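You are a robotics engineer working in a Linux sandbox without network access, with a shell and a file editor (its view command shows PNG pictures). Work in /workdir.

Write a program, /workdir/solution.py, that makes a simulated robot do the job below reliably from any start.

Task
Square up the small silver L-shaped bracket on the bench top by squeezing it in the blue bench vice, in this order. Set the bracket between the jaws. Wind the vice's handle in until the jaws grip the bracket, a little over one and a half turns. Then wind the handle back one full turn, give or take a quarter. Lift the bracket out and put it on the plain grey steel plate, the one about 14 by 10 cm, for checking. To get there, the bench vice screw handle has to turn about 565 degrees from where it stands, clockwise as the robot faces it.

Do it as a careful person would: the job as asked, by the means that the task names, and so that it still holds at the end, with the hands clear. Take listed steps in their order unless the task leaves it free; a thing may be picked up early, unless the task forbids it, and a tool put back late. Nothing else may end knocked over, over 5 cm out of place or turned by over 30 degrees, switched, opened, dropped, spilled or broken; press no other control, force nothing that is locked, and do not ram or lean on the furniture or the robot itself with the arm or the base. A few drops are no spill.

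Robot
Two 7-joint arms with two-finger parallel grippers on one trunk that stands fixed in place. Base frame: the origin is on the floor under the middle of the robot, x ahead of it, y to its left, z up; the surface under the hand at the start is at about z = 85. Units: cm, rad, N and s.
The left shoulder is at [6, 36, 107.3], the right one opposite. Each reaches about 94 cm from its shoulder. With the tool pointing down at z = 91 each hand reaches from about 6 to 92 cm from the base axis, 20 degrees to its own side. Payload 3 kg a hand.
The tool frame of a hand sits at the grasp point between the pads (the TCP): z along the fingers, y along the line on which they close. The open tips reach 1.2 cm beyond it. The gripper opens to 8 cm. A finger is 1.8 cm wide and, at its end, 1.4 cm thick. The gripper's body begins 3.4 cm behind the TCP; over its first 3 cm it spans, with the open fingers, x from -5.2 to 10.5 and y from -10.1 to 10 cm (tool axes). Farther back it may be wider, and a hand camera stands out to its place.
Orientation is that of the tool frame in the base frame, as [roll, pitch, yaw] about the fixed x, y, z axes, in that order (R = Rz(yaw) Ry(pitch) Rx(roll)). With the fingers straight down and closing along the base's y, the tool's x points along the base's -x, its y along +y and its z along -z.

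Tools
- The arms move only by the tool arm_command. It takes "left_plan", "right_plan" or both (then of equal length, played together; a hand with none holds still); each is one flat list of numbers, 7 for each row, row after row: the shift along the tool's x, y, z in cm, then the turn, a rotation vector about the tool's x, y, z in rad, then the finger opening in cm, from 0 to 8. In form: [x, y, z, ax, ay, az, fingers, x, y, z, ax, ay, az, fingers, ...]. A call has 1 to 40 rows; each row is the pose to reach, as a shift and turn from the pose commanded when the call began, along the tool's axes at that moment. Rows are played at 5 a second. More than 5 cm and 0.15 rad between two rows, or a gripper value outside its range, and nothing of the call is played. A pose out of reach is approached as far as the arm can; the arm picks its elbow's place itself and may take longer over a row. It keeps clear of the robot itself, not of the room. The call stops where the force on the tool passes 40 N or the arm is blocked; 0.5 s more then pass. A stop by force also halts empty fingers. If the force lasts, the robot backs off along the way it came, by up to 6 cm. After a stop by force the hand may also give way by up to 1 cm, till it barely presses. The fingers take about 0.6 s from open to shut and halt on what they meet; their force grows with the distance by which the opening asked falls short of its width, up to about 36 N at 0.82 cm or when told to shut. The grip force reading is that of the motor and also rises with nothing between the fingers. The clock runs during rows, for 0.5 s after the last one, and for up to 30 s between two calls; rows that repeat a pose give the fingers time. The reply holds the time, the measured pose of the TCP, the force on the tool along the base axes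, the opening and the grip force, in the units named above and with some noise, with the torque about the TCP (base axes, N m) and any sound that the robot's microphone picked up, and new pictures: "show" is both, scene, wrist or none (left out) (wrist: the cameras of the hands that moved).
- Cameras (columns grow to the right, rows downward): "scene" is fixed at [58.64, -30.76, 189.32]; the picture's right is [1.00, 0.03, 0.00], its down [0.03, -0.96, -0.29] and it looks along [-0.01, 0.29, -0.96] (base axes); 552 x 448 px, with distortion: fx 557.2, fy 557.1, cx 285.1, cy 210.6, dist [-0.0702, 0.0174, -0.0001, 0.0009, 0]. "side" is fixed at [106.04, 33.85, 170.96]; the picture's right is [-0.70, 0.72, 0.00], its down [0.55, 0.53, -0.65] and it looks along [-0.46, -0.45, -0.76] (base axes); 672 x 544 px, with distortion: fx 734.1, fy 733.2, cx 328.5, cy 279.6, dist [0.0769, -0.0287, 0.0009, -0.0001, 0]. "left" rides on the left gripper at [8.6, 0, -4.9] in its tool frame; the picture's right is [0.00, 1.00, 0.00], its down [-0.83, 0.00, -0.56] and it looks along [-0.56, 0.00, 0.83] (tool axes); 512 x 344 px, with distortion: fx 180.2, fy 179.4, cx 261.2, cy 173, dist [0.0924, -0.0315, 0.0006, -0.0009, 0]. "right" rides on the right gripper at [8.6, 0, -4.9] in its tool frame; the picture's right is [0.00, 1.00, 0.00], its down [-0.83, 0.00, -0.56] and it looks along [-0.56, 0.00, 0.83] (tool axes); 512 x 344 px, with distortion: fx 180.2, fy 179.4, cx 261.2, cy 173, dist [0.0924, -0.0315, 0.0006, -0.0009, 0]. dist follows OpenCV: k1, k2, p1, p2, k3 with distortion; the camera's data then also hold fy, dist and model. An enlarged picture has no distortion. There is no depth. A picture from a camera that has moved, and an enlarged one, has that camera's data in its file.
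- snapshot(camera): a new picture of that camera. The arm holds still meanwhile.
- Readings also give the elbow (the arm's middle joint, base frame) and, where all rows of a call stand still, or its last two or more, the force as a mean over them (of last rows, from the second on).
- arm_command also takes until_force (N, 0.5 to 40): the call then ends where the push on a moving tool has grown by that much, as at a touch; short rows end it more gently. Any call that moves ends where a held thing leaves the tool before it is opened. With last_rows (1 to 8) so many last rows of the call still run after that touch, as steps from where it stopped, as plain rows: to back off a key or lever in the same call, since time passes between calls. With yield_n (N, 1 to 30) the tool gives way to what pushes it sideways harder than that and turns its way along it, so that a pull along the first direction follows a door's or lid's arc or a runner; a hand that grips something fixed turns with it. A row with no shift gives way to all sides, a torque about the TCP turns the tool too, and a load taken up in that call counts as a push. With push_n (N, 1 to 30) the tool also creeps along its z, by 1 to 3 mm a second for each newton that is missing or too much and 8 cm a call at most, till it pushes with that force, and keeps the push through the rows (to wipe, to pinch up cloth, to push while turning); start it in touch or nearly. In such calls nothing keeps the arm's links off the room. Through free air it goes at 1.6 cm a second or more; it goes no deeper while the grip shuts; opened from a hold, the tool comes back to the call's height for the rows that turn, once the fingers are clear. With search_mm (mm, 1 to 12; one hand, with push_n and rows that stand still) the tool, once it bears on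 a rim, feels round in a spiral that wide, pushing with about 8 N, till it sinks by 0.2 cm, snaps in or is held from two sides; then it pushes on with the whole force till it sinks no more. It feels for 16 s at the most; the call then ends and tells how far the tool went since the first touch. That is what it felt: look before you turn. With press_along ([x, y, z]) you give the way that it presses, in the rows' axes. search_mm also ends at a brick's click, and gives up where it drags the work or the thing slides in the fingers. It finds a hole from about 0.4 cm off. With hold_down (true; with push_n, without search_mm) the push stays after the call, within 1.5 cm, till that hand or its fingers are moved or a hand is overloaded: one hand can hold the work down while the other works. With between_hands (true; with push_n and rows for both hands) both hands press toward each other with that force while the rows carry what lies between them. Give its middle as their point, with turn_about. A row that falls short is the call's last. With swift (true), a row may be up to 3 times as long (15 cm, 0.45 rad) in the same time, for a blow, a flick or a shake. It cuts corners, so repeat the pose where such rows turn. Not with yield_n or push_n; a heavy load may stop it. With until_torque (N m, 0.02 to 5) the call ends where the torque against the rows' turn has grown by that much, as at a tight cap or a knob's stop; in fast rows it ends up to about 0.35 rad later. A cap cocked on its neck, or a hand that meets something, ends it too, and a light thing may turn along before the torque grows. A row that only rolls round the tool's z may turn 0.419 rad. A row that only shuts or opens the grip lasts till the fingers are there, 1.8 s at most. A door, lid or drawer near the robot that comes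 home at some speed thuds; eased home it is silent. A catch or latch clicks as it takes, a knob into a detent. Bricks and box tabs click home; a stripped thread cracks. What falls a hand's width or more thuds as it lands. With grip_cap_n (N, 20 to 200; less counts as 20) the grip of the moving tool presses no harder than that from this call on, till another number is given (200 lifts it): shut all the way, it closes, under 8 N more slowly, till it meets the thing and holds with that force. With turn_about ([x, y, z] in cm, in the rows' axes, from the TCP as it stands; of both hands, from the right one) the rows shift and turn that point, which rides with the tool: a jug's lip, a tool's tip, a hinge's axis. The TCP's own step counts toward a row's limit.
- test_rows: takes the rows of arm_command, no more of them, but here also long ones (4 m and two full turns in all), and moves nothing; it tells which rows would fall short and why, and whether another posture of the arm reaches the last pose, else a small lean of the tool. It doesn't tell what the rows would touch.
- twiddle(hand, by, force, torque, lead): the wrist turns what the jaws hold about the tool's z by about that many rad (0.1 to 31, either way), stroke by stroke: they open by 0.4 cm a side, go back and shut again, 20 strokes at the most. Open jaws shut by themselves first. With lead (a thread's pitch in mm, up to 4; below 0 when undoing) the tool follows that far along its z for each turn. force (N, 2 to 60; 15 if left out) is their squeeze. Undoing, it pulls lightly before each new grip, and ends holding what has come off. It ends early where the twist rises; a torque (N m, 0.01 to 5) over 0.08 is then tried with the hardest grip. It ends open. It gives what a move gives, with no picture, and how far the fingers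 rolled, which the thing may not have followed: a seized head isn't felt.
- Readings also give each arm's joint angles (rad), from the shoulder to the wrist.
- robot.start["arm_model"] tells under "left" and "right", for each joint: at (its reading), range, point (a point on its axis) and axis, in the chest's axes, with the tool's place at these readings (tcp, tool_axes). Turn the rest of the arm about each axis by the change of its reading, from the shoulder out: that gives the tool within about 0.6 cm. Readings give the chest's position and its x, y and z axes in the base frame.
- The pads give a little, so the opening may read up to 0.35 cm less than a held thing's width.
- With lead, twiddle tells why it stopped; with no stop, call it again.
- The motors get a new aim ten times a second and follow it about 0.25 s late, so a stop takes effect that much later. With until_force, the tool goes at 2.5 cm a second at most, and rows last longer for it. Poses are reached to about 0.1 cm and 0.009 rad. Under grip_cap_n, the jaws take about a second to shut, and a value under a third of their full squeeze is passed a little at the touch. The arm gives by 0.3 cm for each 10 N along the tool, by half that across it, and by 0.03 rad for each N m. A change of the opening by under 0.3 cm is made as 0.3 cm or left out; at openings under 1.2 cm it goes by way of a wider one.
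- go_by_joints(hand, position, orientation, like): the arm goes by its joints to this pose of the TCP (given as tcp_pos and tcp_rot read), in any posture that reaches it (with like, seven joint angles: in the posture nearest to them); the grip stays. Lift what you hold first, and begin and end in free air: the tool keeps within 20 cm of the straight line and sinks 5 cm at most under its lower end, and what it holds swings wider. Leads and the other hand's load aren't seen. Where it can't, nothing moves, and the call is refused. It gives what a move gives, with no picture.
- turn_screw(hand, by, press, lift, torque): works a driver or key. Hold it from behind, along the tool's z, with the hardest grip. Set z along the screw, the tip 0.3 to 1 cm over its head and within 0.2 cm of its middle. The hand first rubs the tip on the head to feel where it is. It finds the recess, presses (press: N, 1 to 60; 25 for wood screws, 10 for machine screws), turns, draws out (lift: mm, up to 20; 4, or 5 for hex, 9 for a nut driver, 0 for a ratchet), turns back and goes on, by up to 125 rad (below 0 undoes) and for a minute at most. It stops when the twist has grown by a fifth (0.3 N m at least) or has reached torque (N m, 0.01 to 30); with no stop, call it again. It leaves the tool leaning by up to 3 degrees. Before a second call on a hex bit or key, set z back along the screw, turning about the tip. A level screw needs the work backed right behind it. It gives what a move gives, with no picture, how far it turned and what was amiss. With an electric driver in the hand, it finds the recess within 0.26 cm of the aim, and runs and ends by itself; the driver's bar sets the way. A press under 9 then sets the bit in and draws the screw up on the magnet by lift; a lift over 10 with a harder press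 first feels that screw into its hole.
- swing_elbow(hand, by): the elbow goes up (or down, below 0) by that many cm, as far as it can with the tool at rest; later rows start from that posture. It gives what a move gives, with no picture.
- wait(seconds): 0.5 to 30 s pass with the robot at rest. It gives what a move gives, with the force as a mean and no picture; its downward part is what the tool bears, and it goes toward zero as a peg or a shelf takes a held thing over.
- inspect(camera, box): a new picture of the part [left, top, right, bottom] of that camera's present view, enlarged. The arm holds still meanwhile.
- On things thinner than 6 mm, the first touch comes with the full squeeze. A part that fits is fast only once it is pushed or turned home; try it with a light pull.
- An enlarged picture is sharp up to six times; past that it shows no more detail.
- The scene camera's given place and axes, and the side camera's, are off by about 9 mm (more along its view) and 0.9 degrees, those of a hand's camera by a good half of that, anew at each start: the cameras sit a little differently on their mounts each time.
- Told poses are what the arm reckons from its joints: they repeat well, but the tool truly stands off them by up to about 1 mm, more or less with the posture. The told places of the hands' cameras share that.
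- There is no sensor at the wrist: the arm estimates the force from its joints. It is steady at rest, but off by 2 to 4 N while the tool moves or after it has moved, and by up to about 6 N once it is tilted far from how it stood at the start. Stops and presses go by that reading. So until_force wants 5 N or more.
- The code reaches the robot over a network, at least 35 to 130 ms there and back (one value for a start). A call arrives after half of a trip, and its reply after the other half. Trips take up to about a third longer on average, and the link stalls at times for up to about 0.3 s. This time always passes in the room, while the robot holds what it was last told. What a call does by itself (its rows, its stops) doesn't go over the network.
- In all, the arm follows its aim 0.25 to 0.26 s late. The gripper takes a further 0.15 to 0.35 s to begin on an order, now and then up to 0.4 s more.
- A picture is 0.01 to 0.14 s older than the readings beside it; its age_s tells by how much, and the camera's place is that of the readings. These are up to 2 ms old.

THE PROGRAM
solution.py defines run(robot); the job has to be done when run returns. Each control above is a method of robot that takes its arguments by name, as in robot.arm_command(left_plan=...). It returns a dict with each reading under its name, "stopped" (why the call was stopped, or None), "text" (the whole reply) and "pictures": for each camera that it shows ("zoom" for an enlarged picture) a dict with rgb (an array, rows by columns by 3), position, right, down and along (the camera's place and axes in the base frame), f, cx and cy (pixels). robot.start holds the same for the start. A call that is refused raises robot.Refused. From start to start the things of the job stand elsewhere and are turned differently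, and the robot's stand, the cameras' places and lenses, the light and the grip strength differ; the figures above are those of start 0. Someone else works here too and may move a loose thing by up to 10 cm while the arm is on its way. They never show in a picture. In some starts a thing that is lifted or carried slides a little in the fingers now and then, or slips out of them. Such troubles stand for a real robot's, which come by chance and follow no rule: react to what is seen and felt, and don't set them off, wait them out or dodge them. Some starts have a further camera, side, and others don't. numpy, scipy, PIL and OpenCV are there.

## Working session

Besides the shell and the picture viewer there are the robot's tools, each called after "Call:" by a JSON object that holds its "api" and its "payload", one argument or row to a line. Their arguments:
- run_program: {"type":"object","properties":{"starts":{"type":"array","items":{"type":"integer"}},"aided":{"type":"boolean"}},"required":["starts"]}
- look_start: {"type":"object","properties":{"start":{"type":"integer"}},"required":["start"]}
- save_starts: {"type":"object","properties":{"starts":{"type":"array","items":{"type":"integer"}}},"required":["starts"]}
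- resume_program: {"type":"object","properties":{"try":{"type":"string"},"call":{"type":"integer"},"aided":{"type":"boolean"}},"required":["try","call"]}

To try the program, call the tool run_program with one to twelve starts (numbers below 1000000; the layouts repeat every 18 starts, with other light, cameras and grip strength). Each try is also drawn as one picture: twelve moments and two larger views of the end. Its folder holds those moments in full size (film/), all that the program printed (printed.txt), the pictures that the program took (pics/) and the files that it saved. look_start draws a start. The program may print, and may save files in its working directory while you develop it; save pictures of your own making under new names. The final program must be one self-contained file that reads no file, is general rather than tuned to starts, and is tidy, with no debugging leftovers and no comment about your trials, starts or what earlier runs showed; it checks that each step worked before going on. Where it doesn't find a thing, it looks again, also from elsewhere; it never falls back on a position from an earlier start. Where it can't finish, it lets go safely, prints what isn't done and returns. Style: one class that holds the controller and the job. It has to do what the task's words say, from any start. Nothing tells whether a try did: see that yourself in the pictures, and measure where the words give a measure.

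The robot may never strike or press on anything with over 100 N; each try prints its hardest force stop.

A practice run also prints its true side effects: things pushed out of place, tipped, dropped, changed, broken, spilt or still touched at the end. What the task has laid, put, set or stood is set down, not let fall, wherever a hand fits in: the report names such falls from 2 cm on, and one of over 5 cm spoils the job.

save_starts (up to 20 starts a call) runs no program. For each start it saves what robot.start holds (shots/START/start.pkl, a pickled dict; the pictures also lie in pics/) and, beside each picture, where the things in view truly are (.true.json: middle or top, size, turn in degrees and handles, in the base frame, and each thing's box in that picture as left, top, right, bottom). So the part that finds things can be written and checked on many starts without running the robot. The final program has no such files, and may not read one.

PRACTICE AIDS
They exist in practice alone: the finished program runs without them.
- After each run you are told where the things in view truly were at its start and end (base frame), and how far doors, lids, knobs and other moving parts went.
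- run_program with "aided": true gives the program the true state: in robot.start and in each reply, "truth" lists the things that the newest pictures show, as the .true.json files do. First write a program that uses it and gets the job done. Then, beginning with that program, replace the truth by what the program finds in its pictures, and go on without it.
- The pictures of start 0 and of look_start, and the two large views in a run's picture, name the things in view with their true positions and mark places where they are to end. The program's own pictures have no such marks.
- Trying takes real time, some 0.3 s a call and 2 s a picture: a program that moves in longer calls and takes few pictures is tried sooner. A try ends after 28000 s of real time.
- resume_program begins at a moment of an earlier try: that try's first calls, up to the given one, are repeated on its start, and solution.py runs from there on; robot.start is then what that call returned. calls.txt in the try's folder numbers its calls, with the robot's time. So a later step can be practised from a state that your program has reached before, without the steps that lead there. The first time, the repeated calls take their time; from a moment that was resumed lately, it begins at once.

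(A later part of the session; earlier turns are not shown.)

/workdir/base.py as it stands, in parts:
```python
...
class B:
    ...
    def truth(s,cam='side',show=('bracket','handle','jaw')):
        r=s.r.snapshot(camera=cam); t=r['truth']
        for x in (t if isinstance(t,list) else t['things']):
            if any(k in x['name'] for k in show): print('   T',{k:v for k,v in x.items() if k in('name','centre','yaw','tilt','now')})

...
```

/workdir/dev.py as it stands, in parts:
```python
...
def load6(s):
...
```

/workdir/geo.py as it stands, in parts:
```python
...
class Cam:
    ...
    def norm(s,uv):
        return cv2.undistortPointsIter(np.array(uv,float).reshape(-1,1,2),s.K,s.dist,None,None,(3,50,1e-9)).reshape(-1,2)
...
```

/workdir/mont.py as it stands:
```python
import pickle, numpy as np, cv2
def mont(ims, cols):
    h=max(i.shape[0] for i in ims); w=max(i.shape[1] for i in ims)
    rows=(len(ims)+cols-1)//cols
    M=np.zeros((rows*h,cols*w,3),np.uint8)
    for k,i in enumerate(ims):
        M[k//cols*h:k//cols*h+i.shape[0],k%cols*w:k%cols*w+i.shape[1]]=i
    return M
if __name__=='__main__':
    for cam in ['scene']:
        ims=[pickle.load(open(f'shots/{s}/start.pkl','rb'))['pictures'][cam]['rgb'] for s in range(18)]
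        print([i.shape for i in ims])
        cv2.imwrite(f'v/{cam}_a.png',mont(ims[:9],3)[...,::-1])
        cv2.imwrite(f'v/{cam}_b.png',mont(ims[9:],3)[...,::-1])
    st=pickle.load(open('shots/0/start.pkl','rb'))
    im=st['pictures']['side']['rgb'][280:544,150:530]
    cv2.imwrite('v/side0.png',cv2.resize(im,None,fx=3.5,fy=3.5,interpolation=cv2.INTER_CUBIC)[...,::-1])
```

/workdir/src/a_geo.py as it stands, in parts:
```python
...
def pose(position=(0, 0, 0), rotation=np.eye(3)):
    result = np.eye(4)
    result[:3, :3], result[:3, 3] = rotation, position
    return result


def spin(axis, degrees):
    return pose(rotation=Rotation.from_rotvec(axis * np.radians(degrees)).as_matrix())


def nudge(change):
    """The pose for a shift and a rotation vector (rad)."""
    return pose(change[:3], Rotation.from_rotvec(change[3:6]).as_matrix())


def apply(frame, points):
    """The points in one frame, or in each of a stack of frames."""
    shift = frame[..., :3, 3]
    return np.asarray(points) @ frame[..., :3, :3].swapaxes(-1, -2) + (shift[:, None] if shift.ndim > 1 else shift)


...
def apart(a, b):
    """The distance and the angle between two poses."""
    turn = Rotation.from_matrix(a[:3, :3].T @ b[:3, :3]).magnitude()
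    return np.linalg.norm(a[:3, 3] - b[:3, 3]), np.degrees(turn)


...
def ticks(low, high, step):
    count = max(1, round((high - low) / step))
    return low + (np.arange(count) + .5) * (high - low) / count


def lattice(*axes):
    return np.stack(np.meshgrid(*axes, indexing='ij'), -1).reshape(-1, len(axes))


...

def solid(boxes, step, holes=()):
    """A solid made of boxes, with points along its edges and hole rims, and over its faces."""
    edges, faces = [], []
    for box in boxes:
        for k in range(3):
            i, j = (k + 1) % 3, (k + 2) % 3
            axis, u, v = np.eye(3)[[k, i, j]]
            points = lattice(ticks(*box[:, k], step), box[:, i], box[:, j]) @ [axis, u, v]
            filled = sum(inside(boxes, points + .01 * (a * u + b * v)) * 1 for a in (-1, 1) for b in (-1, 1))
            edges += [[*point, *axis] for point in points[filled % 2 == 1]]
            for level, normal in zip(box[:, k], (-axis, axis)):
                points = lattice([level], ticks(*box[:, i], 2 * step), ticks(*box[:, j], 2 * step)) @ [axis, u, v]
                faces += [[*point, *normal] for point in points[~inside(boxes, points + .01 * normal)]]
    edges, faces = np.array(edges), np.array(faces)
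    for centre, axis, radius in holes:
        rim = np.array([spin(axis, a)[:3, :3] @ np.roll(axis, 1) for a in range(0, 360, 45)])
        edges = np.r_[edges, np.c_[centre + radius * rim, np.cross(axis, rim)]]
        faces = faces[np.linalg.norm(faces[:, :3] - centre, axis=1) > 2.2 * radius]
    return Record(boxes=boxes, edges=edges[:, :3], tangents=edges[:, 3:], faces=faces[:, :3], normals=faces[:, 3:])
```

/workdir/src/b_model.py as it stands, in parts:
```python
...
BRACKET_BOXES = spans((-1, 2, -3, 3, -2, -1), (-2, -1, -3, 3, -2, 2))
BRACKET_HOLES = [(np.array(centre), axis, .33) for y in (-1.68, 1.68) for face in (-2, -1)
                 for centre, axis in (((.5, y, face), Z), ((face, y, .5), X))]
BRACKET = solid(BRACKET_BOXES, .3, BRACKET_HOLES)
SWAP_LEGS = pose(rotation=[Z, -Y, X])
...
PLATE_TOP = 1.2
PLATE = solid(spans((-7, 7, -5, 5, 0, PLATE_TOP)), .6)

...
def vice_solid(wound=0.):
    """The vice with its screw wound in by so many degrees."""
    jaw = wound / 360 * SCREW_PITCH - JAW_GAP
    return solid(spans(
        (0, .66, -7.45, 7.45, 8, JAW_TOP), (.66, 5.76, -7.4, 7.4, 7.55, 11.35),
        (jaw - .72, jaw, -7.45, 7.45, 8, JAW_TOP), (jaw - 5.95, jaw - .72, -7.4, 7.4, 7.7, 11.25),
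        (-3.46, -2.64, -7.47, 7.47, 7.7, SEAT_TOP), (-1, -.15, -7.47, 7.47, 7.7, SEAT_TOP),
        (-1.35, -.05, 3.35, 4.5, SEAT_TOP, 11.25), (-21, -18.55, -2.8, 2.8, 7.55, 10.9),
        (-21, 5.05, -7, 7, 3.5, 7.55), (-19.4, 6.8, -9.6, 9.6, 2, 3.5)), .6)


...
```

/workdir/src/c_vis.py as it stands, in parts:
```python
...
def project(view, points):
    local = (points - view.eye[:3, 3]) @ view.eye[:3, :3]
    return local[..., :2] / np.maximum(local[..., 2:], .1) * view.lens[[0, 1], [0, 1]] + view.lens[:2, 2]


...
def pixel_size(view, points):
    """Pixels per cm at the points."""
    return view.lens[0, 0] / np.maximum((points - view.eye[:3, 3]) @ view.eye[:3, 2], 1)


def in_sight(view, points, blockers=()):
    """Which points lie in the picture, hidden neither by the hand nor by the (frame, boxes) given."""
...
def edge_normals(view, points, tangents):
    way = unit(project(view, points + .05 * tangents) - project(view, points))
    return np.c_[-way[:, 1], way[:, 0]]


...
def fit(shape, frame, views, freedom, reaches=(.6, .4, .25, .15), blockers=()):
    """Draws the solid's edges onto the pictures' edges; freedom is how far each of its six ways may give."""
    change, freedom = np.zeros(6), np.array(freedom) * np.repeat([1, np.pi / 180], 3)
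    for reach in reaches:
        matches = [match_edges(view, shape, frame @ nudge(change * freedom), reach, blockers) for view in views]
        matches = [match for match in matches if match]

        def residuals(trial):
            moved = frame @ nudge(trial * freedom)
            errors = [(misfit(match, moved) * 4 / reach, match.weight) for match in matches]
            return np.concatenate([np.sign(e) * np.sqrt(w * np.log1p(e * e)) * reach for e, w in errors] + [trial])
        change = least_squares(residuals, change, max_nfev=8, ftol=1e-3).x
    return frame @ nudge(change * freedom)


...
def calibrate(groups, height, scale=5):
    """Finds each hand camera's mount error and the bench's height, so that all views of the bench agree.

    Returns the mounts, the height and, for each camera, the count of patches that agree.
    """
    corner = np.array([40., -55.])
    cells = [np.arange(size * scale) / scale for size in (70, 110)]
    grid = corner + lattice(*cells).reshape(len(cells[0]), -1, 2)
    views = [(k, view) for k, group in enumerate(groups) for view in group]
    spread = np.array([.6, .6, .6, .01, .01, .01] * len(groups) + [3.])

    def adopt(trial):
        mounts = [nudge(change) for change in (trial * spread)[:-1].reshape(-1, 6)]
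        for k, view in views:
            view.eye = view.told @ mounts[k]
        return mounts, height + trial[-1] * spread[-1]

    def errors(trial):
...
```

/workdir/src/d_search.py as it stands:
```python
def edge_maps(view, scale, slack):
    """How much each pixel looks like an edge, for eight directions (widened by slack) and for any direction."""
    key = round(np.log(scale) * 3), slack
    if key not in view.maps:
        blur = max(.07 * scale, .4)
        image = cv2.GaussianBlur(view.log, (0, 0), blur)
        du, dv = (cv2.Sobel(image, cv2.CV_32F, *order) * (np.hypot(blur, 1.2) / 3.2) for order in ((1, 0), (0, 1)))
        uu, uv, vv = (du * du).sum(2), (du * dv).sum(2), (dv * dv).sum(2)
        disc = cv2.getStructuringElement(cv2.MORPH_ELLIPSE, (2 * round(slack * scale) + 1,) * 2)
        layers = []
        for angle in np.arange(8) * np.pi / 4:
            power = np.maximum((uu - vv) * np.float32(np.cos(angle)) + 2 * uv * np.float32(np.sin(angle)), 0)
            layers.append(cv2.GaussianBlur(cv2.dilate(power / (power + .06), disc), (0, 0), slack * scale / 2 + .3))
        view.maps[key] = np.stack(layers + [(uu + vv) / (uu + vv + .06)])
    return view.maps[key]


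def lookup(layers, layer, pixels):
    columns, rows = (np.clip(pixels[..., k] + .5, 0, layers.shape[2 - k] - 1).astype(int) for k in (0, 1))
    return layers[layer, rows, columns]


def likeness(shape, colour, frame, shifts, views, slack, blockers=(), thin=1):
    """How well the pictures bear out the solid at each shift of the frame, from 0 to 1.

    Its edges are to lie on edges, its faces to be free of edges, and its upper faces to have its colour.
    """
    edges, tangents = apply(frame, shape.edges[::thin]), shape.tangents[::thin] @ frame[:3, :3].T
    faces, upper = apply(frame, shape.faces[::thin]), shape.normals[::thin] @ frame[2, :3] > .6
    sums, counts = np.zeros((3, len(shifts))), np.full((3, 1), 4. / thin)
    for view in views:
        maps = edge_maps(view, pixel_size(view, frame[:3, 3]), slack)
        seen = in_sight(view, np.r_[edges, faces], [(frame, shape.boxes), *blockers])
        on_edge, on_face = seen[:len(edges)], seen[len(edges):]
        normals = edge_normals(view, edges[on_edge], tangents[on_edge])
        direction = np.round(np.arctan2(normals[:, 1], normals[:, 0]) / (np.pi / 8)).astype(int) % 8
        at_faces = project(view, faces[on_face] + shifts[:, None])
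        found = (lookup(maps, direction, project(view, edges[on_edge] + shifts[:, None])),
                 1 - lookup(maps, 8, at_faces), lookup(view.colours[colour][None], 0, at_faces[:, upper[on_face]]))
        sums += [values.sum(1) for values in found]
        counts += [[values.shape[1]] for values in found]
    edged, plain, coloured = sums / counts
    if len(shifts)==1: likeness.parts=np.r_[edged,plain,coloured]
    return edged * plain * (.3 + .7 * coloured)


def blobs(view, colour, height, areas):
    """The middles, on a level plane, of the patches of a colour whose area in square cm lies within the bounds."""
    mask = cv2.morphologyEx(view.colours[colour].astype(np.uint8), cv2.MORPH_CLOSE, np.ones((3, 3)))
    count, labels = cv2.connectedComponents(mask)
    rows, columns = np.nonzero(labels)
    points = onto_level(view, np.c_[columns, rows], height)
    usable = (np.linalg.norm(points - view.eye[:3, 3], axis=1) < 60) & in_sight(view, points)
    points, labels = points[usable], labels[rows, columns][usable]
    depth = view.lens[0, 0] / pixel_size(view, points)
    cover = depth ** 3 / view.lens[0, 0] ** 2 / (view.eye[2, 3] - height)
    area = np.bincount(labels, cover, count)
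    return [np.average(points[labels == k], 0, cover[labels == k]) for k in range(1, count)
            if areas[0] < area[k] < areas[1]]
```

View /workdir/v/a.png

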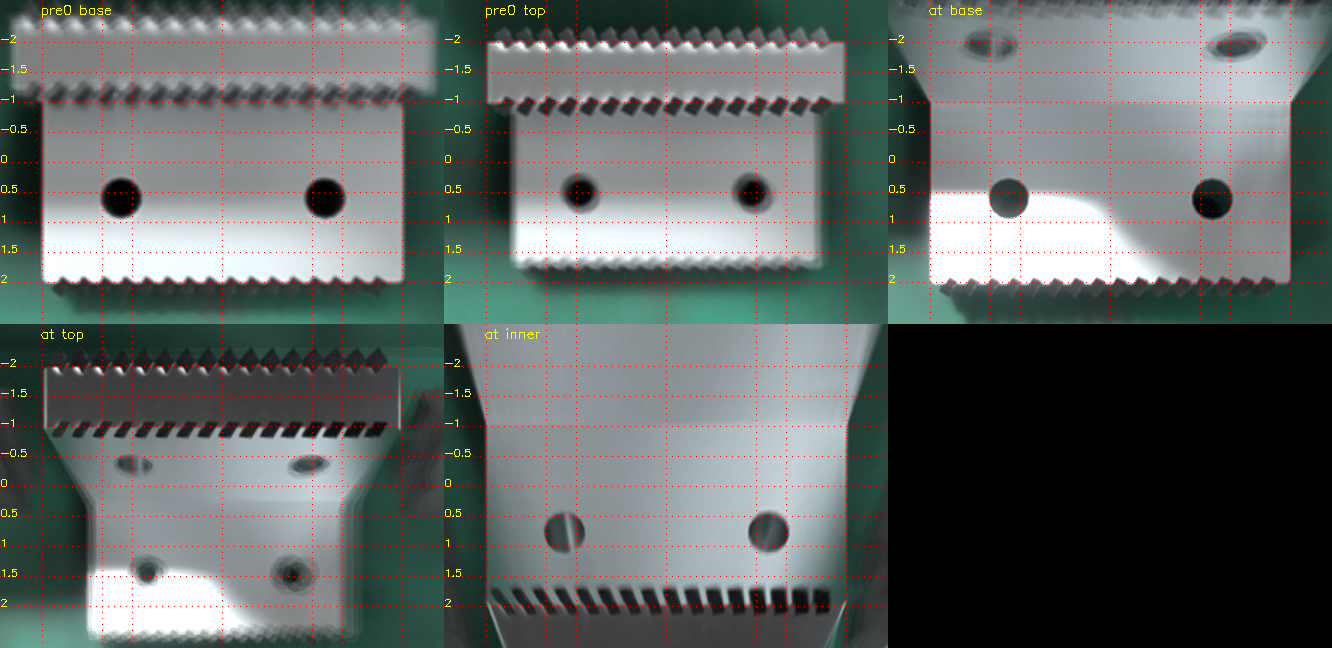

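```bash
cd /workdir; python3 - <<'E'
s=open('src/b_model.py').read()
s=s.replace("((.5, y, face), Z), ((face, y, .5), X)","((.62, y, face), Z), ((face, y, .62), X)")
open('src/b_model.py','w').write(s)
s=open('src/a_geo.py').read()
s=s.replace("""    edges, faces = np.array(edges), np.array(faces)
    for centre""","""    edges, faces, straight = np.array(edges), np.array(faces), len(edges)
    for centre""")
s=s.replace("""        faces = faces[np.linalg.norm(faces[:, :3] - centre, axis=1) > 2.2 * radius]
    return Record(boxes=boxes, edges=edges[:, :3], tangents=edges[:, 3:], faces=faces[:, :3], normals=faces[:, 3:])
""","""    return Record(boxes=boxes, edges=edges[:, :3], tangents=edges[:, 3:], rim=np.arange(len(edges)) >= straight,
                  faces=faces[:, :3], normals=faces[:, 3:], colour=colour)
""").replace("def solid(boxes, step, holes=()):","def solid(boxes, step, colour=None, holes=()):")
s=s.replace('''    """The pose for a shift and a rotation vector (rad)."""
    return pose(change[:3], Rotation.from_rotvec(change[3:6]).as_matrix())''','''    """The pose for a shift and a rotation vector, or a stack of poses for rows of them."""
    return pose(change[..., :3], Rotation.from_rotvec(change[..., 3:], degrees=True).as_matrix())''')
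s=s.replace("""    result = np.eye(4)
    result[:3, :3], result[:3, 3] = rotation, position
""","""    result = np.tile(np.eye(4), np.shape(position)[:-1] + (1, 1))
    result[..., :3, :3], result[..., :3, 3] = rotation, position
""")
open('src/a_geo.py','w').write(s)
s=open('src/b_model.py').read()
s=s.replace("solid(BRACKET_BOXES, .3, BRACKET_HOLES)","solid(BRACKET_BOXES, .3, 'grey', BRACKET_HOLES)").replace("PLATE_TOP)), .6)","PLATE_TOP)), .6, 'grey')").replace("2, 3.5)), .6)","2, 3.5)), .6, 'blue')")
open('src/b_model.py','w').write(s)
s=open('src/c_vis.py').read()
s=s.replace("np.array(freedom) * np.repeat([1, np.pi / 180], 3)","np.array(freedom)").replace("[.6, .6, .6, .01, .01, .01] * len(groups)","[.6] * 6 * len(groups)")
open('src/c_vis.py','w').write(s)
s=open('src/d_search.py').read()
a=s.index('def likeness'); b=s.index('def blobs')
s=s[:a]+'''def likeness(shape, frames, views, slack, blockers=(), thin=1):
    """How well the pictures bear out the solid at each of some poses near the first, from 0 to 1.

    Its edges and hole rims are to lie on edges, its faces to be free of edges, and its upper faces to have its colour.
    """
    frame = frames[0]
    chosen = shape.rim | (np.arange(len(shape.rim)) % thin == 0)
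    edges, tangents, rim = shape.edges[chosen], shape.tangents[chosen] @ frame[:3, :3].T, shape.rim[chosen]
    faces, upper = shape.faces[::thin], shape.normals[::thin] @ frame[2, :3] > .6
    sums, counts = np.full((4, len(frames)), .5), np.full((4, 1), 2.)
    for view in views:
        scale = pixel_size(view, frame[:3, 3])
        maps = edge_maps(view, scale, slack)
        seen = in_sight(view, apply(frame, np.r_[edges, faces]), [(frame, shape.boxes), *blockers])
        on_edge, on_face = seen[:len(edges)], seen[len(edges):]
        normals = edge_normals(view, apply(frame, edges[on_edge]), tangents[on_edge])
        direction = np.round(np.arctan2(normals[:, 1], normals[:, 0]) / (np.pi / 8)).astype(int) % 8
        at_edges, at_faces = (project(view, apply(frames, points)) for points in (edges[on_edge], faces[on_face]))
        clear = np.linalg.norm(at_faces[0, :, None] - at_edges[0], axis=2).min(1, initial=99) > .35 * scale + 1
        edged = lookup(maps, direction, at_edges)
        found = (edged[:, ~rim[on_edge]], edged[:, rim[on_edge]], 1 - lookup(maps, 8, at_faces[:, clear]),
                 lookup(view.colours[shape.colour][None], 0, at_faces[:, upper[on_face]]))
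        sums += [values.sum(1) for values in found]
        counts += [[values.shape[1]] for values in found]
    edged, holed, plain, coloured = sums / counts
    likeness.parts = (sums / counts)[:, 0]
    return edged * plain * (.3 + .7 * coloured) * (.3 + .7 * holed if rim.any() else 1)


def polish(shape, frame, views, freedom, blockers=(), size=1.):
    """The likeliest pose near the given one, and its likeness; freedom is how far each of its six ways may give."""
    dice = np.random.default_rng(0)
    for width, slack in ((1, .3), (.7, .2), (.5, .2), (.35, .1), (.2, .1), (.1, .1)):
        changes = dice.normal(size=(200, 6)) * freedom * width * (np.arange(200) > 0)[:, None]
        scores = likeness(shape, frame @ nudge(changes), views, slack * size, blockers, 2)
        frame = frame @ nudge(changes[scores.argsort()[-4:]].mean(0))
    frame = fit(shape, frame, views, freedom, np.array([.2, .15, .12]) * size, blockers)
    return frame, likeness(shape, frame[None], views, .1 * size, blockers)[0]


'''+s[b:]
s=s.replace("power / (power + .06)","power / (power + C1)").replace("(uu + vv) / (uu + vv + .06)","(uu + vv) / (uu + vv + C2)")
s="C1,C2=.15,.1\n"+s
open('src/d_search.py','w').write(s)
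E
cat > t9.py <<'E'
from dev import *
import time
VS=vice_solid(); ims=[]
def search(shape,seeds,stances,radius,step,views,slack,thin,free,keep=4,blockers=()):
    g=ticks(-radius,radius,step); sh=np.r_[[[0,0,0]],lattice(g,g,[0])]; out=[]
    for c in seeds:
        for st in stances:
            F=pose(sh+c)@st; sc=likeness(shape,F,views,slack,blockers,thin); k=sc.argmax(); out.append((sc[k],F[k]))
    out.sort(key=lambda a:-a[0]); res=[]
    for sc,F in out[:keep]:
        F,s2=polish(shape,F,views,free,blockers); res.append((s2,sc,F))
    res.sort(key=lambda a:-a[0]); return res
rng=np.random.default_rng(1)
for s in (1,2,4,6,8,9):
    W,z,n=load6(s); top=np.array(W['rc3'].truth['bench vice']['top']); F=pose(top+[2.3,0,-10.3]); bl=[(F,VS.boxes)]
    for k in ('rc3','pre0','at','in2','seat','seat2','end'):
        if k not in W or 'rough bracket' not in W[k].truth: continue
        t=W[k].truth['rough bracket']; c=np.array(t['centre']); v=[W[k]]; t0=time.time()
        B,sc=polish(BRACKET,pose(c+[.3,-.2,.2])@spin(Z,t['yaw']-90+3)@spin(Y,3),v,[.3,.3,.3,4,4,4],blockers=bl); parts=likeness.parts
        msg='%.1fs'%(time.time()-t0)
        if k in('rc3','pre0','seat2','end'):
            r=search(BRACKET,[c+[1,.5,0]],[spin(Z,a) for a in range(5,360,10)],3,.35,v,.25,3,[.2,.2,0,0,0,4],12,blockers=bl)
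            wrong=[x for x in r if apart(x[2],pose(c))[0]>.5 or apart(x[2],pose(c))[1]>10]
            msg+=' best %.2f (c%.2f) %s wrong %.2f cmax %.2f'%(r[0][0],r[0][1],r[0][2][:3,3]-c,wrong[0][0],max(w[1] for w in wrong))
        print(s,k,'%.2f'%sc,parts,B[:3,3]-c,Rotation.from_matrix(B[:3,:3]).as_rotvec(degrees=True).round(1),t['tilt'],msg)
E
python3 t9.py 2>&1
```

```text
1 rc3 0.39 [0.74 0.73 0.66 0.98] [-0.24  0.02  0.03] [ 1.1 -0.8  1.3] 0 0.1s best 0.42 (c0.16) [-0.21 -0.    0.  ] wrong 0.27 cmax 0.22
1 pre0 0.66 [0.91 0.87 0.83 0.95] [-0.15 -0.08  0.19] [1.1 0.6 0.1] 0 0.2s best 0.67 (c0.28) [-0.15 -0.06  0.  ] wrong 0.27 cmax 0.37
1 at 0.63 [0.81 0.89 0.86 0.97] [-0.13 -0.15 -0.  ] [ 1.   2.7 -0.6] 0 0.3s
1 in2 0.54 [0.82 0.8  0.78 0.98] [-0.03 -0.12 -0.07] [1.  4.8 0.5] 0 0.3s
1 seat 0.60 [0.81 0.88 0.83 0.97] [-0.13 -0.16  0.06] [ 1.1  4.5 -0.6] 0 0.3s
1 seat2 0.63 [0.89 0.88 0.8  0.95] [-0.14 -0.13  0.35] [0.3 1.7 0.3] 0 0.2s best 0.63 (c0.53) [-0.14 -0.14  0.  ] wrong 0.48 cmax 0.49
1 end 0.61 [0.87 0.89 0.78 0.95] [-0.18 -0.11  0.07] [-0.4  0.   0.3] 0 0.2s best 0.61 (c0.50) [-0.18 -0.12  0.  ] wrong 0.35 cmax 0.46
2 rc3 0.37 [0.7  0.71 0.68 0.98] [-0.04 -0.01 -0.03] [ 1.7 -2.1  1.4] 0 0.1s best 0.40 (c0.15) [ 0.01 -0.11  0.  ] wrong 0.17 cmax 0.20
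2 pre0 0.66 [0.88 0.88 0.83 0.98] [-0.09 -0.12  0.19] [ 0.9  3.6 -0.2] 0 0.2s best 0.62 (c0.49) [ 0.02 -0.11  0.  ] wrong 0.25 cmax 0.39
2 at 0.59 [0.78 0.89 0.86 0.95] [ 0.01 -0.08  0.02] [-0.4  3.3  0.1] 0 0.4s
2 in2 0.52 [0.79 0.78 0.79 0.98] [ 0.09 -0.03  0.03] [-1.7 -1.1  0.3] 1 0.3s
2 seat 0.57 [0.79 0.84 0.82 0.97] [ 0.12 -0.03  0.01] [-2.3 -0.6  0.6] 0 0.3s
2 seat2 0.59 [0.86 0.87 0.76 0.98] [ 0.01 -0.03  0.41] [-2.   3.9 -0.5] 0 0.2s best 0.57 (c0.30) [ 0.08 -0.05  0.  ] wrong 0.36 cmax 0.43
2 end 0.60 [0.85 0.86 0.8  0.95] [ 0.07 -0.06  0.07] [-0.7 -0.1 -0.8] 0 0.2s best 0.60 (c0.33) [ 0.06 -0.07  0.  ] wrong 0.33 cmax 0.45
4 rc3 0.48 [0.79 0.82 0.7  0.98] [-0.16  0.02  0.14] [-0.6 -0.4  0.5] 0 0.1s best 0.47 (c0.11) [-0.12  0.03  0.  ] wrong 0.19 cmax 0.28
4 pre0 0.69 [0.91 0.91 0.84 0.95] [-0.13  0.    0.18] [-1.1  0.8  0.5] 0 0.2s best 0.68 (c0.33) [-0.14 -0.02  0.  ] wrong 0.27 cmax 0.40
4 at 0.64 [0.78 0.89 0.92 0.95] [-0.16 -0.05 -0.01] [ 0.7  3.2 -0.5] 0 0.3s
4 in2 0.58 [0.8  0.85 0.82 0.98] [-0.19 -0.05 -0.01] [-0.6 -1.4  0.5] 1 0.2s
4 seat 0.62 [0.82 0.88 0.85 0.97] [-0.13 -0.03 -0.  ] [-0.7 -0.2  0.8] 0 0.3s
4 seat2 0.61 [0.89 0.89 0.77 0.95] [-0.19  0.01  0.32] [-1.   2.1  0.1] 0 0.2s best 0.60 (c0.52) [-0.19 -0.03  0.  ] wrong 0.44 cmax 0.47
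6 rc3 0.43 [0.74 0.78 0.69 0.98] [-0.27  0.25 -0.04] [ 1.7 -0.5  0.9] 0 0.1s best 0.45 (c0.19) [-0.28  0.2   0.  ] wrong 0.21 cmax 0.21
6 pre0 0.69 [0.91 0.9  0.84 0.95] [-0.21  0.2   0.03] [-0.1  0.2  0.4] 0 0.3s best 0.69 (c0.29) [-0.21  0.2   0.  ] wrong 0.22 cmax 0.42
6 at 0.63 [0.79 0.89 0.89 0.95] [-0.22  0.19 -0.01] [0.4 2.8 0. ] 0 0.4s
6 in2 0.55 [0.8  0.83 0.8  0.98] [-0.23  0.15 -0.02] [-0.6 -1.6  1.8] 1 0.3s
6 seat 0.58 [0.81 0.87 0.82 0.95] [-0.14  0.12  0.02] [-0.3  0.5  0.8] 0 0.3s
6 seat2 0.59 [0.86 0.89 0.77 0.95] [-0.16  0.19  0.26] [-2.3  0.4  0.3] 0 0.2s best 0.58 (c0.56) [-0.19  0.15  0.  ] wrong 0.24 cmax 0.40
6 end 0.64 [0.89 0.9  0.8  0.95] [-0.22  0.2   0.04] [0.3 0.6 0.6] 0 0.2s best 0.64 (c0.27) [-0.2   0.21  0.  ] wrong 0.34 cmax 0.41
8 rc3 0.55 [0.81 0.88 0.77 0.95] [-0.22  0.12  0.65] [-5.7 -2.1 -1.4] 0 0.1s best 0.49 (c0.13) [-0.14  0.06  0.  ] wrong 0.29 cmax 0.25
8 pre0 0.67 [0.9  0.91 0.82 0.95] [-0.19  0.01  0.23] [2.4 1.8 0.3] 0 0.3s best 0.66 (c0.29) [-0.15  0.07  0.  ] wrong 0.24 cmax 0.37
8 at 0.63 [0.8  0.9  0.87 0.95] [-0.14  0.04 -0.13] [ 0.4  0.6 -0.1] 0 0.4s
8 in2 0.52 [0.81 0.8  0.76 0.98] [-0.14  0.06  0.04] [-2.7  4.1  1.6] 0 0.3s
8 seat 0.58 [0.81 0.87 0.82 0.95] [-0.13 -0.   -0.05] [-1.1 -0.5  1.4] 0 0.3s
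8 seat2 0.62 [0.88 0.87 0.8  0.95] [-0.15 -0.07  0.2 ] [2.1 0.9 0. ] 0 0.2s best 0.62 (c0.50) [-0.15 -0.01  0.  ] wrong 0.42 cmax 0.42
8 end 0.62 [0.89 0.89 0.79 0.95] [-0.11  0.03  0.02] [ 0.7  0.3 -0.4] 0 0.2s best 0.62 (c0.51) [-0.11  0.05  0.  ] wrong 0.34 cmax 0.45
9 rc3 0.45 [0.76 0.8  0.7  0.98] [-0.08 -0.02  0.24] [ 0.1 -1.2  0.7] 0 0.1s best 0.45 (c0.13) [ 0.01 -0.    0.  ] wrong 0.19 cmax 0.25
9 pre0 0.66 [0.9  0.9  0.82 0.95] [-0.04 -0.05  0.16] [0.4 1.  0.2] 0 0.2s best 0.66 (c0.27) [-0.03 -0.03  0.  ] wrong 0.23 cmax 0.41
9 at 0.56 [0.79 0.87 0.85 0.88] [-0.03  0.01 -0.05] [-1.1  3.7  0.5] 0 0.3s
```

```bash
cd /workdir; python3 - <<'E'
s=open('src/a_geo.py').read()
s=s.replace("""    edges, faces, straight = np.array(edges), np.array(faces), len(edges)
""","""    shuffle = np.random.default_rng(0).permutation
    edges, faces, straight = shuffle(edges), shuffle(faces), len(edges)
""")
open('src/a_geo.py','w').write(s)
s=open('src/d_search.py').read()
s=s.replace("faces, upper = shape.faces[::thin], shape.normals[::thin] @ frame[2, :3] > .6","faces, upper = shape.faces[::thin], shape.normals[::thin] @ frame[2, :3] > .6")
s=s.replace("sums, counts = np.full((4, len(frames)), .5), np.full((4, 1), 2.)","sums, counts = np.full((4, len(frames)), .5), np.ones((4, 1))")
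open('src/d_search.py','w').write(s)
s=open('src/a_geo.py').read()
s=s.replace("2 * step), ticks(*box[:, j], 2 * step)","1.5 * step), ticks(*box[:, j], 1.5 * step)")
open('src/a_geo.py','w').write(s)
E
sed -i 's/,3,.35,v,.25,3,/,3,.3,v,.3,3,/; s/for s in (1,2,4,6,8,9)/for s in (1,2,4,6)/' t9.py; python3 t9.py 2>&1
```

```text
1 rc3 0.55 [0.76 0.78 0.86 0.99] [-0.2  -0.07 -0.09] [-0.4 -0.6 -0.1] 0 0.1s best 0.55 (c0.29) [-0.22 -0.08  0.  ] wrong 0.27 cmax 0.24
1 pre0 0.73 [0.91 0.9  0.87 0.98] [-0.15 -0.07  0.06] [0.  0.1 0.2] 0 0.2s best 0.72 (c0.73) [-0.15 -0.08  0.  ] wrong 0.30 cmax 0.41
1 at 0.69 [0.82 0.92 0.91 0.99] [-0.12 -0.1   0.03] [-0.7  2.7  0.4] 0 0.4s
1 in2 0.61 [0.82 0.85 0.84 1.  ] [-0.04 -0.12  0.02] [ 0.9  3.7 -0.2] 0 0.3s
1 seat 0.66 [0.82 0.91 0.87 0.99] [-0.14 -0.12  0.  ] [-0.4  2.3  0.3] 0 0.3s
1 seat2 0.72 [0.9  0.9  0.87 0.98] [-0.14 -0.12  0.27] [-0.4  1.5  0.3] 0 0.2s best 0.70 (c0.58) [-0.14 -0.15  0.  ] wrong 0.58 cmax 0.65
1 end 0.71 [0.89 0.92 0.86 0.98] [-0.18 -0.13 -0.03] [ 0.2 -0.3  0.2] 0 0.2s best 0.71 (c0.58) [-0.18 -0.14  0.  ] wrong 0.41 cmax 0.49
2 rc3 0.50 [0.71 0.75 0.85 0.99] [-0.1  -0.11  0.22] [ 1.2 -1.8 -0.1] 0 0.1s best 0.52 (c0.42) [-0.01 -0.09  0.  ] wrong 0.28 cmax 0.25
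2 pre0 0.74 [0.9  0.92 0.88 0.98] [ 0.03 -0.1   0.09] [-0.2 -0.2 -0.1] 0 0.2s best 0.74 (c0.62) [ 0.03 -0.11  0.  ] wrong 0.27 cmax 0.42
2 at 0.65 [0.78 0.91 0.9  0.98] [ 0.03 -0.08  0.04] [-0.   3.5 -0.1] 0 0.4s
2 in2 0.60 [0.8  0.81 0.87 1.  ] [ 0.1  -0.04  0.05] [-1.1 -0.1 -0.2] 1 0.3s
2 seat 0.65 [0.8  0.87 0.89 0.99] [ 0.14 -0.07  0.04] [-0.6  0.9 -0.3] 0 0.3s
2 seat2 0.69 [0.86 0.9  0.88 0.98] [ 0.07 -0.06  0.35] [-0.9  1.7 -0.4] 0 0.2s best 0.69 (c0.40) [ 0.08 -0.09  0.  ] wrong 0.47 cmax 0.58
2 end 0.69 [0.86 0.89 0.88 0.99] [ 0.07 -0.08 -0.04] [ 0.5 -0.5 -0.9] 0 0.2s best 0.69 (c0.35) [ 0.07 -0.08  0.  ] wrong 0.40 cmax 0.46
4 rc3 0.59 [0.78 0.82 0.87 0.99] [-0.15 -0.01  0.09] [ 2.  -0.4  0.6] 0 0.1s best 0.62 (c0.28) [-0.13  0.02  0.  ] wrong 0.19 cmax 0.29
4 pre0 0.76 [0.92 0.93 0.89 0.98] [-0.14 -0.01  0.04] [-1.4  0.4  0.7] 0 0.2s best 0.76 (c0.61) [-0.13 -0.03  0.  ] wrong 0.30 cmax 0.42
4 at 0.68 [0.79 0.91 0.93 0.98] [-0.15 -0.02 -0.02] [-0.6  2.1  0.5] 0 0.4s
4 in2 0.64 [0.82 0.87 0.86 1.  ] [-0.15 -0.03  0.04] [-1.1  2.9 -0. ] 1 0.3s
4 seat 0.69 [0.82 0.9  0.9  1.  ] [-0.11 -0.02  0.03] [-1.2  1.8  0.9] 0 0.3s
4 seat2 0.71 [0.89 0.91 0.86 0.98] [-0.19 -0.04  0.06] [0.2 0.6 0.2] 0 0.2s best 0.71 (c0.47) [-0.19 -0.04  0.  ] wrong 0.56 cmax 0.61
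6 rc3 0.42 [0.77 0.81 0.65 0.98] [-0.16  0.19  0.13] [ 0.7  4.7 -0.1] 0 0.1s best 0.59 (c0.40) [-0.28  0.2   0.  ] wrong 0.22 cmax 0.28
6 pre0 0.75 [0.91 0.93 0.88 0.98] [-0.25  0.21  0.34] [-0.8  2.1  0.6] 0 0.2s best 0.76 (c0.66) [-0.2  0.2  0. ] wrong 0.28 cmax 0.44
6 at 0.66 [0.8  0.91 0.91 0.97] [-0.18  0.23  0.06] [-1.3  3.7  0.9] 0 0.4s
6 in2 0.60 [0.82 0.83 0.84 1.  ] [-0.18  0.15  0.04] [-0.3  3.1  1. ] 1 0.3s
6 seat 0.66 [0.82 0.9  0.88 0.98] [-0.16  0.1   0.01] [0.6 2.  0.1] 0 0.3s
6 seat2 0.71 [0.88 0.92 0.87 0.98] [-0.2   0.15  0.08] [-0.5  0.5  0.6] 0 0.2s best 0.71 (c0.50) [-0.19  0.14  0.  ] wrong 0.45 cmax 0.54
6 end 0.73 [0.89 0.92 0.88 0.98] [-0.18  0.2  -0.07] [ 0.5 -0.3  0.1] 0 0.2s best 0.73 (c0.55) [-0.19  0.21  0.  ] wrong 0.40 cmax 0.47
```

```bash
cd /workdir; cat > solution.py <<'E'
import numpy as np
def run(robot):
    def show(r): print({k:(v if k!='pictures' else {c:(p['rgb'].shape,p['f'],p['cx'],p['cy']) for c,p in v.items()}) for k,v in r.items() if not k.startswith(('left_','right_','chest'))})
    show(robot.test_rows(right_plan=[-3,0,0,0,0,0,8,-6,0,0,0,0,0,8]))
    show(robot.test_rows(right_plan=[-3,0,0,0,0,0,8,-60,0,0,0,0,0,8,-5,0,0,0,0,0,8]))
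    show(robot.test_rows(right_plan=[0,0,0,0,0,1.5,8,0,0,0,0,0,3,8]))
    show(robot.test_rows(right_plan=[0,0,0,0,0,-1.5,8,0,0,0,0,0,-3,8]))
    r=robot.inspect(camera='right',box=[0,0,512,344]); print(r['pictures']['zoom']['rgb'].shape, [k for k in r])
    r=robot.inspect(camera='right',box=[100,50,200,300]); print(r['pictures']['zoom']['rgb'].shape)
    r=robot.inspect(camera='right',box=[100,50,250,200]); print(r['pictures']['zoom']['rgb'].shape)
    for k in range(3):
        r=robot.arm_command(right_plan=[0,0,0,0,0,0,8]*2); print(r['right_tcp_pos'],r['left_tcp_pos'])
    print(r['text'])
E
```

```text
(no output)
```

Call:
{"api": "run_program", "payload": {
  "starts": [0],
  "aided": true
}}

```text
start 0: the program ran to its end; ended at 3 s after 10 calls; force stops 0; side effects: none; picture: runs/007_start0/film.png
truly, at the start (base frame, cm): rough bracket middle [85.0, -11.0, 87.0], turned 90.0 degrees; bench vice top [79.7, 10.0, 95.3], turned -90.0 degrees; bench vice screw handle middle [56.9, 10.0, 97.3], turned to -0.0 degrees (shut 0.0, open 360.0); bright steel plate middle [84.0, -26.0, 85.6], turned -180.0 degrees; bench vice jaw middle [74.4, 10.0, 94.7], slid to -0.0 (shut 1.1, open -5.0); sanding block middle [65.0, -40.0, 86.5], turned 90.0 degrees
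truly, at the end (base frame, cm): rough bracket middle [85.0, -11.0, 87.0], turned 90.0 degrees; bench vice top [79.7, 10.0, 95.3], turned -90.0 degrees; bench vice screw handle middle [56.9, 10.0, 97.3], turned to -0.0 degrees (shut 0.0, open 360.0); bright steel plate middle [84.0, -26.0, 85.6], turned -180.0 degrees; bench vice jaw middle [74.4, 10.0, 94.7], slid to -0.0 (shut 1.1, open -5.0); sanding block middle [65.0, -40.0, 86.5], turned 90.0 degrees
truly, parts that move: bench vice screw handle turns from 0 (shut) to 360 (open) degrees: -0 at the start, -0 to -0 on the way, -0 at the end; bench vice jaw slides from 11 (shut) to -50 (open) mm: -0 at the start, -0 to -0 on the way, -0 at the end
eel plate', 'centre': [84.0, -26.0, 85.6], 'size': [14.0, 10.0, 1.2], 'yaw': -180.0, 'tilt': 0, 'foot_top_z': [85.0, 86.2]}, {'name': 'bench vice jaw', 'centre': [74.4, 10.0, 94.7], 'moves': 'slides', 'axis': [1.0, 0.0, 0.0], 'now': -0.0, 'shut_open': [1.1, -5.0]}, {'name': 'sanding block', 'centre': [65.0, -40.0, 86.5], 'size': [11.0, 6.2, 3.0], 'yaw': 90.0, 'tilt': 0, 'foot_top_z': [85.0, 88.0]}], 'pictures': {}}
{'stopped': None, 'text': 'every row is in reach', 'every row is in reach': '', 'truth': [{'name': 'rough bracket', 'centre': [85.0, -11.0, 87.0], 'size': [6.0, 4.0, 4.0], 'yaw': 90.0, 'tilt': 0, 'foot_top_z': [85.0, 89.0]}, {'name': 'bench vice', 'top': [79.7, 10.0, 95.3], 'size': [6.8, 4.6], 'yaw': -90.0}, {'name': 'bench vice screw handle', 'centre': [56.9, 10.0, 97.3], 'handles': [[52.8, 10.0, 100.0]], 'moves': 'turns', 'axis': [1.0, 0.0, 0.0], 'pivot': [61.0, 10.0, 94.5], 'now': -0.0, 'shut_open': [0.0, 360.0]}, {'name': 'bright steel plate', 'centre': [84.0, -26.0, 85.6], 'size': [14.0, 10.0, 1.2], 'yaw': -180.0, 'tilt': 0, 'foot_top_z': [85.0, 86.2]},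 {'name': 'bench vice jaw', 'centre': [74.4, 10.0, 94.7], 'moves': 'slides', 'axis': [1.0, 0.0, 0.0], 'now': -0.0, 'shut_open': [1.1, -5.0]}, {'name': 'sanding block', 'centre': [65.0, -40.0, 86.5], 'size': [11.0, 6.2, 3.0], 'yaw': 90.0, 'tilt': 0, 'foot_top_z': [85.0, 88.0]}], 'pictures': {}}
(346, 512, 3) ['stopped', 'text', '0.99 times; it has an f, cx and cy of its own', 'truth', 'pictures']
(346, 512, 3)
(346, 512, 3)
[52.15, -21.35, 118.45] [52.56, 24.52, 122.01]
[52.15, -21.36, 118.45] [52.55, 24.52, 122.01]
[52.15, -21.36, 118.45] [52.56, 24.52, 122.01]
time_s: 3.2
left_tcp_pos: [52.56, 24.52, 122.01]
left_tcp_rot: [-3.141, 0.0, 3.141]
left_ft_force: [0.0, -0.2, 0.1]
left_mean force: [-0.04, -0.18, 0.14]
left_wrist_torque: [0.03, 0.03, 0.01]
left_finger_gap: 7.99
left_gripper_force: 0.0
left_joint angles: [0.141, -0.257, 0.087, 1.969, 0.023, 1.429, 0.223]
left_elbow: [5.81, 35.31, 139.99]
right_tcp_pos: [52.15, -21.36, 118.45]
right_tcp_rot: [3.142, 0.0, 3.141]
right_ft_force: [0.1, 0.0, 0.2]
right_mean force: [0.02, -0.03, 0.16]
right_wrist_torque: [0.03, 0.01, 0.01]
right_finger_gap: 7.99
right_gripper_force: 0.1
right_joint angles: [0.154, -0.248, 0.138, 2.047, 0.035, 1.339, 0.278]
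right_elbow: [6.0, -34.91, 139.91]
right joints allow a turn about the tool's z of: [1.745, -4.014]
chest position: [-0.01, -0.02, 107.32]
chest axes: [[1.0, 0.0, 0.0], [0.0, 1.0, 0.0], [0.0, 0.0, 1.0]]
```

```bash
cd /workdir; head -4 runs/007_start0/printed.txt | sed "s/'truth.*//" | cut -c1-700; grep -rh "left the tool" runs/006_start*/printed.txt | head -3 | cut -c1-400; grep -rh -A3 "^stopped\|sound\|thud" runs/006_start0/printed.txt | head | cut -c1-300
```

```text
{'stopped': None, 'text': 'every row is in reach', 'every row is in reach': '', 
{'stopped': None, 'text': 'right hand would fall short: row 2, 3 (row 2: the arm is stretched; short by 34.3 cm and 0.0 rad; another posture of the arm reaches the last pose)', 'right hand would fall short': 'row 2, 3 (row 2: the arm is stretched; short by 34.3 cm and 0.0 rad; another posture of the arm reaches the last pose)', 
{'stopped': None, 'text': 'right hand would fall short: row 2 (row 2: joint 2, 7 at its end (1 is at the shoulder); short by 0.1 cm and 0.262 rad; another posture of the arm reaches the last pose)', 'right hand would fall short': 'row 2 (row 2: joint 2, 7 at its end (1 is at the shoulder); short by 0.1 cm and 0.262 rad; another posture of the arm reaches the last pose)', 
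{'stopped': None, 'text': 'every row is in reach', 'every row is in reach': '', 
r 45.2 [79.78, -10.24, 97.87] e [ 1.58 -0.24 -3.13] [-0.001 -0.001  0.001] F [-0.1, 1.4, 0.2] T [-0.26, -0.06, -0.06] gap 1.01 0.0 [-0.3  0.8  0.8  1.5 -1.2  0.8 -2.1] stopped in row 6 (right hand): the held thing left the tool; the commanded pose is now the measured one 
stopped in row 6 (right hand): the held thing left the tool; the commanded pose is now the measured one
r 65.3 [78.18, 2.34, 101.03] e [-0.02 13.34  0.03] [-0.001 -0.    -0.005] F [-2.4, -0.5, 0.9] T [-0.01, -0.12, 0.11] gap 0.0 27.9 [ 0.   0.9  0.8  1.3 -1.1  0.9 -2.1] stopped in row 6 (right hand): the held thing left the tool; the commanded pose is now the measured one 
stopped in row 6 (right hand): the held thing left the tool; the commanded pose is now the measured one
   T [80.3, -10.7, 87.0] 118.0 0 rel [  0.52  -0.46 -10.87]
```

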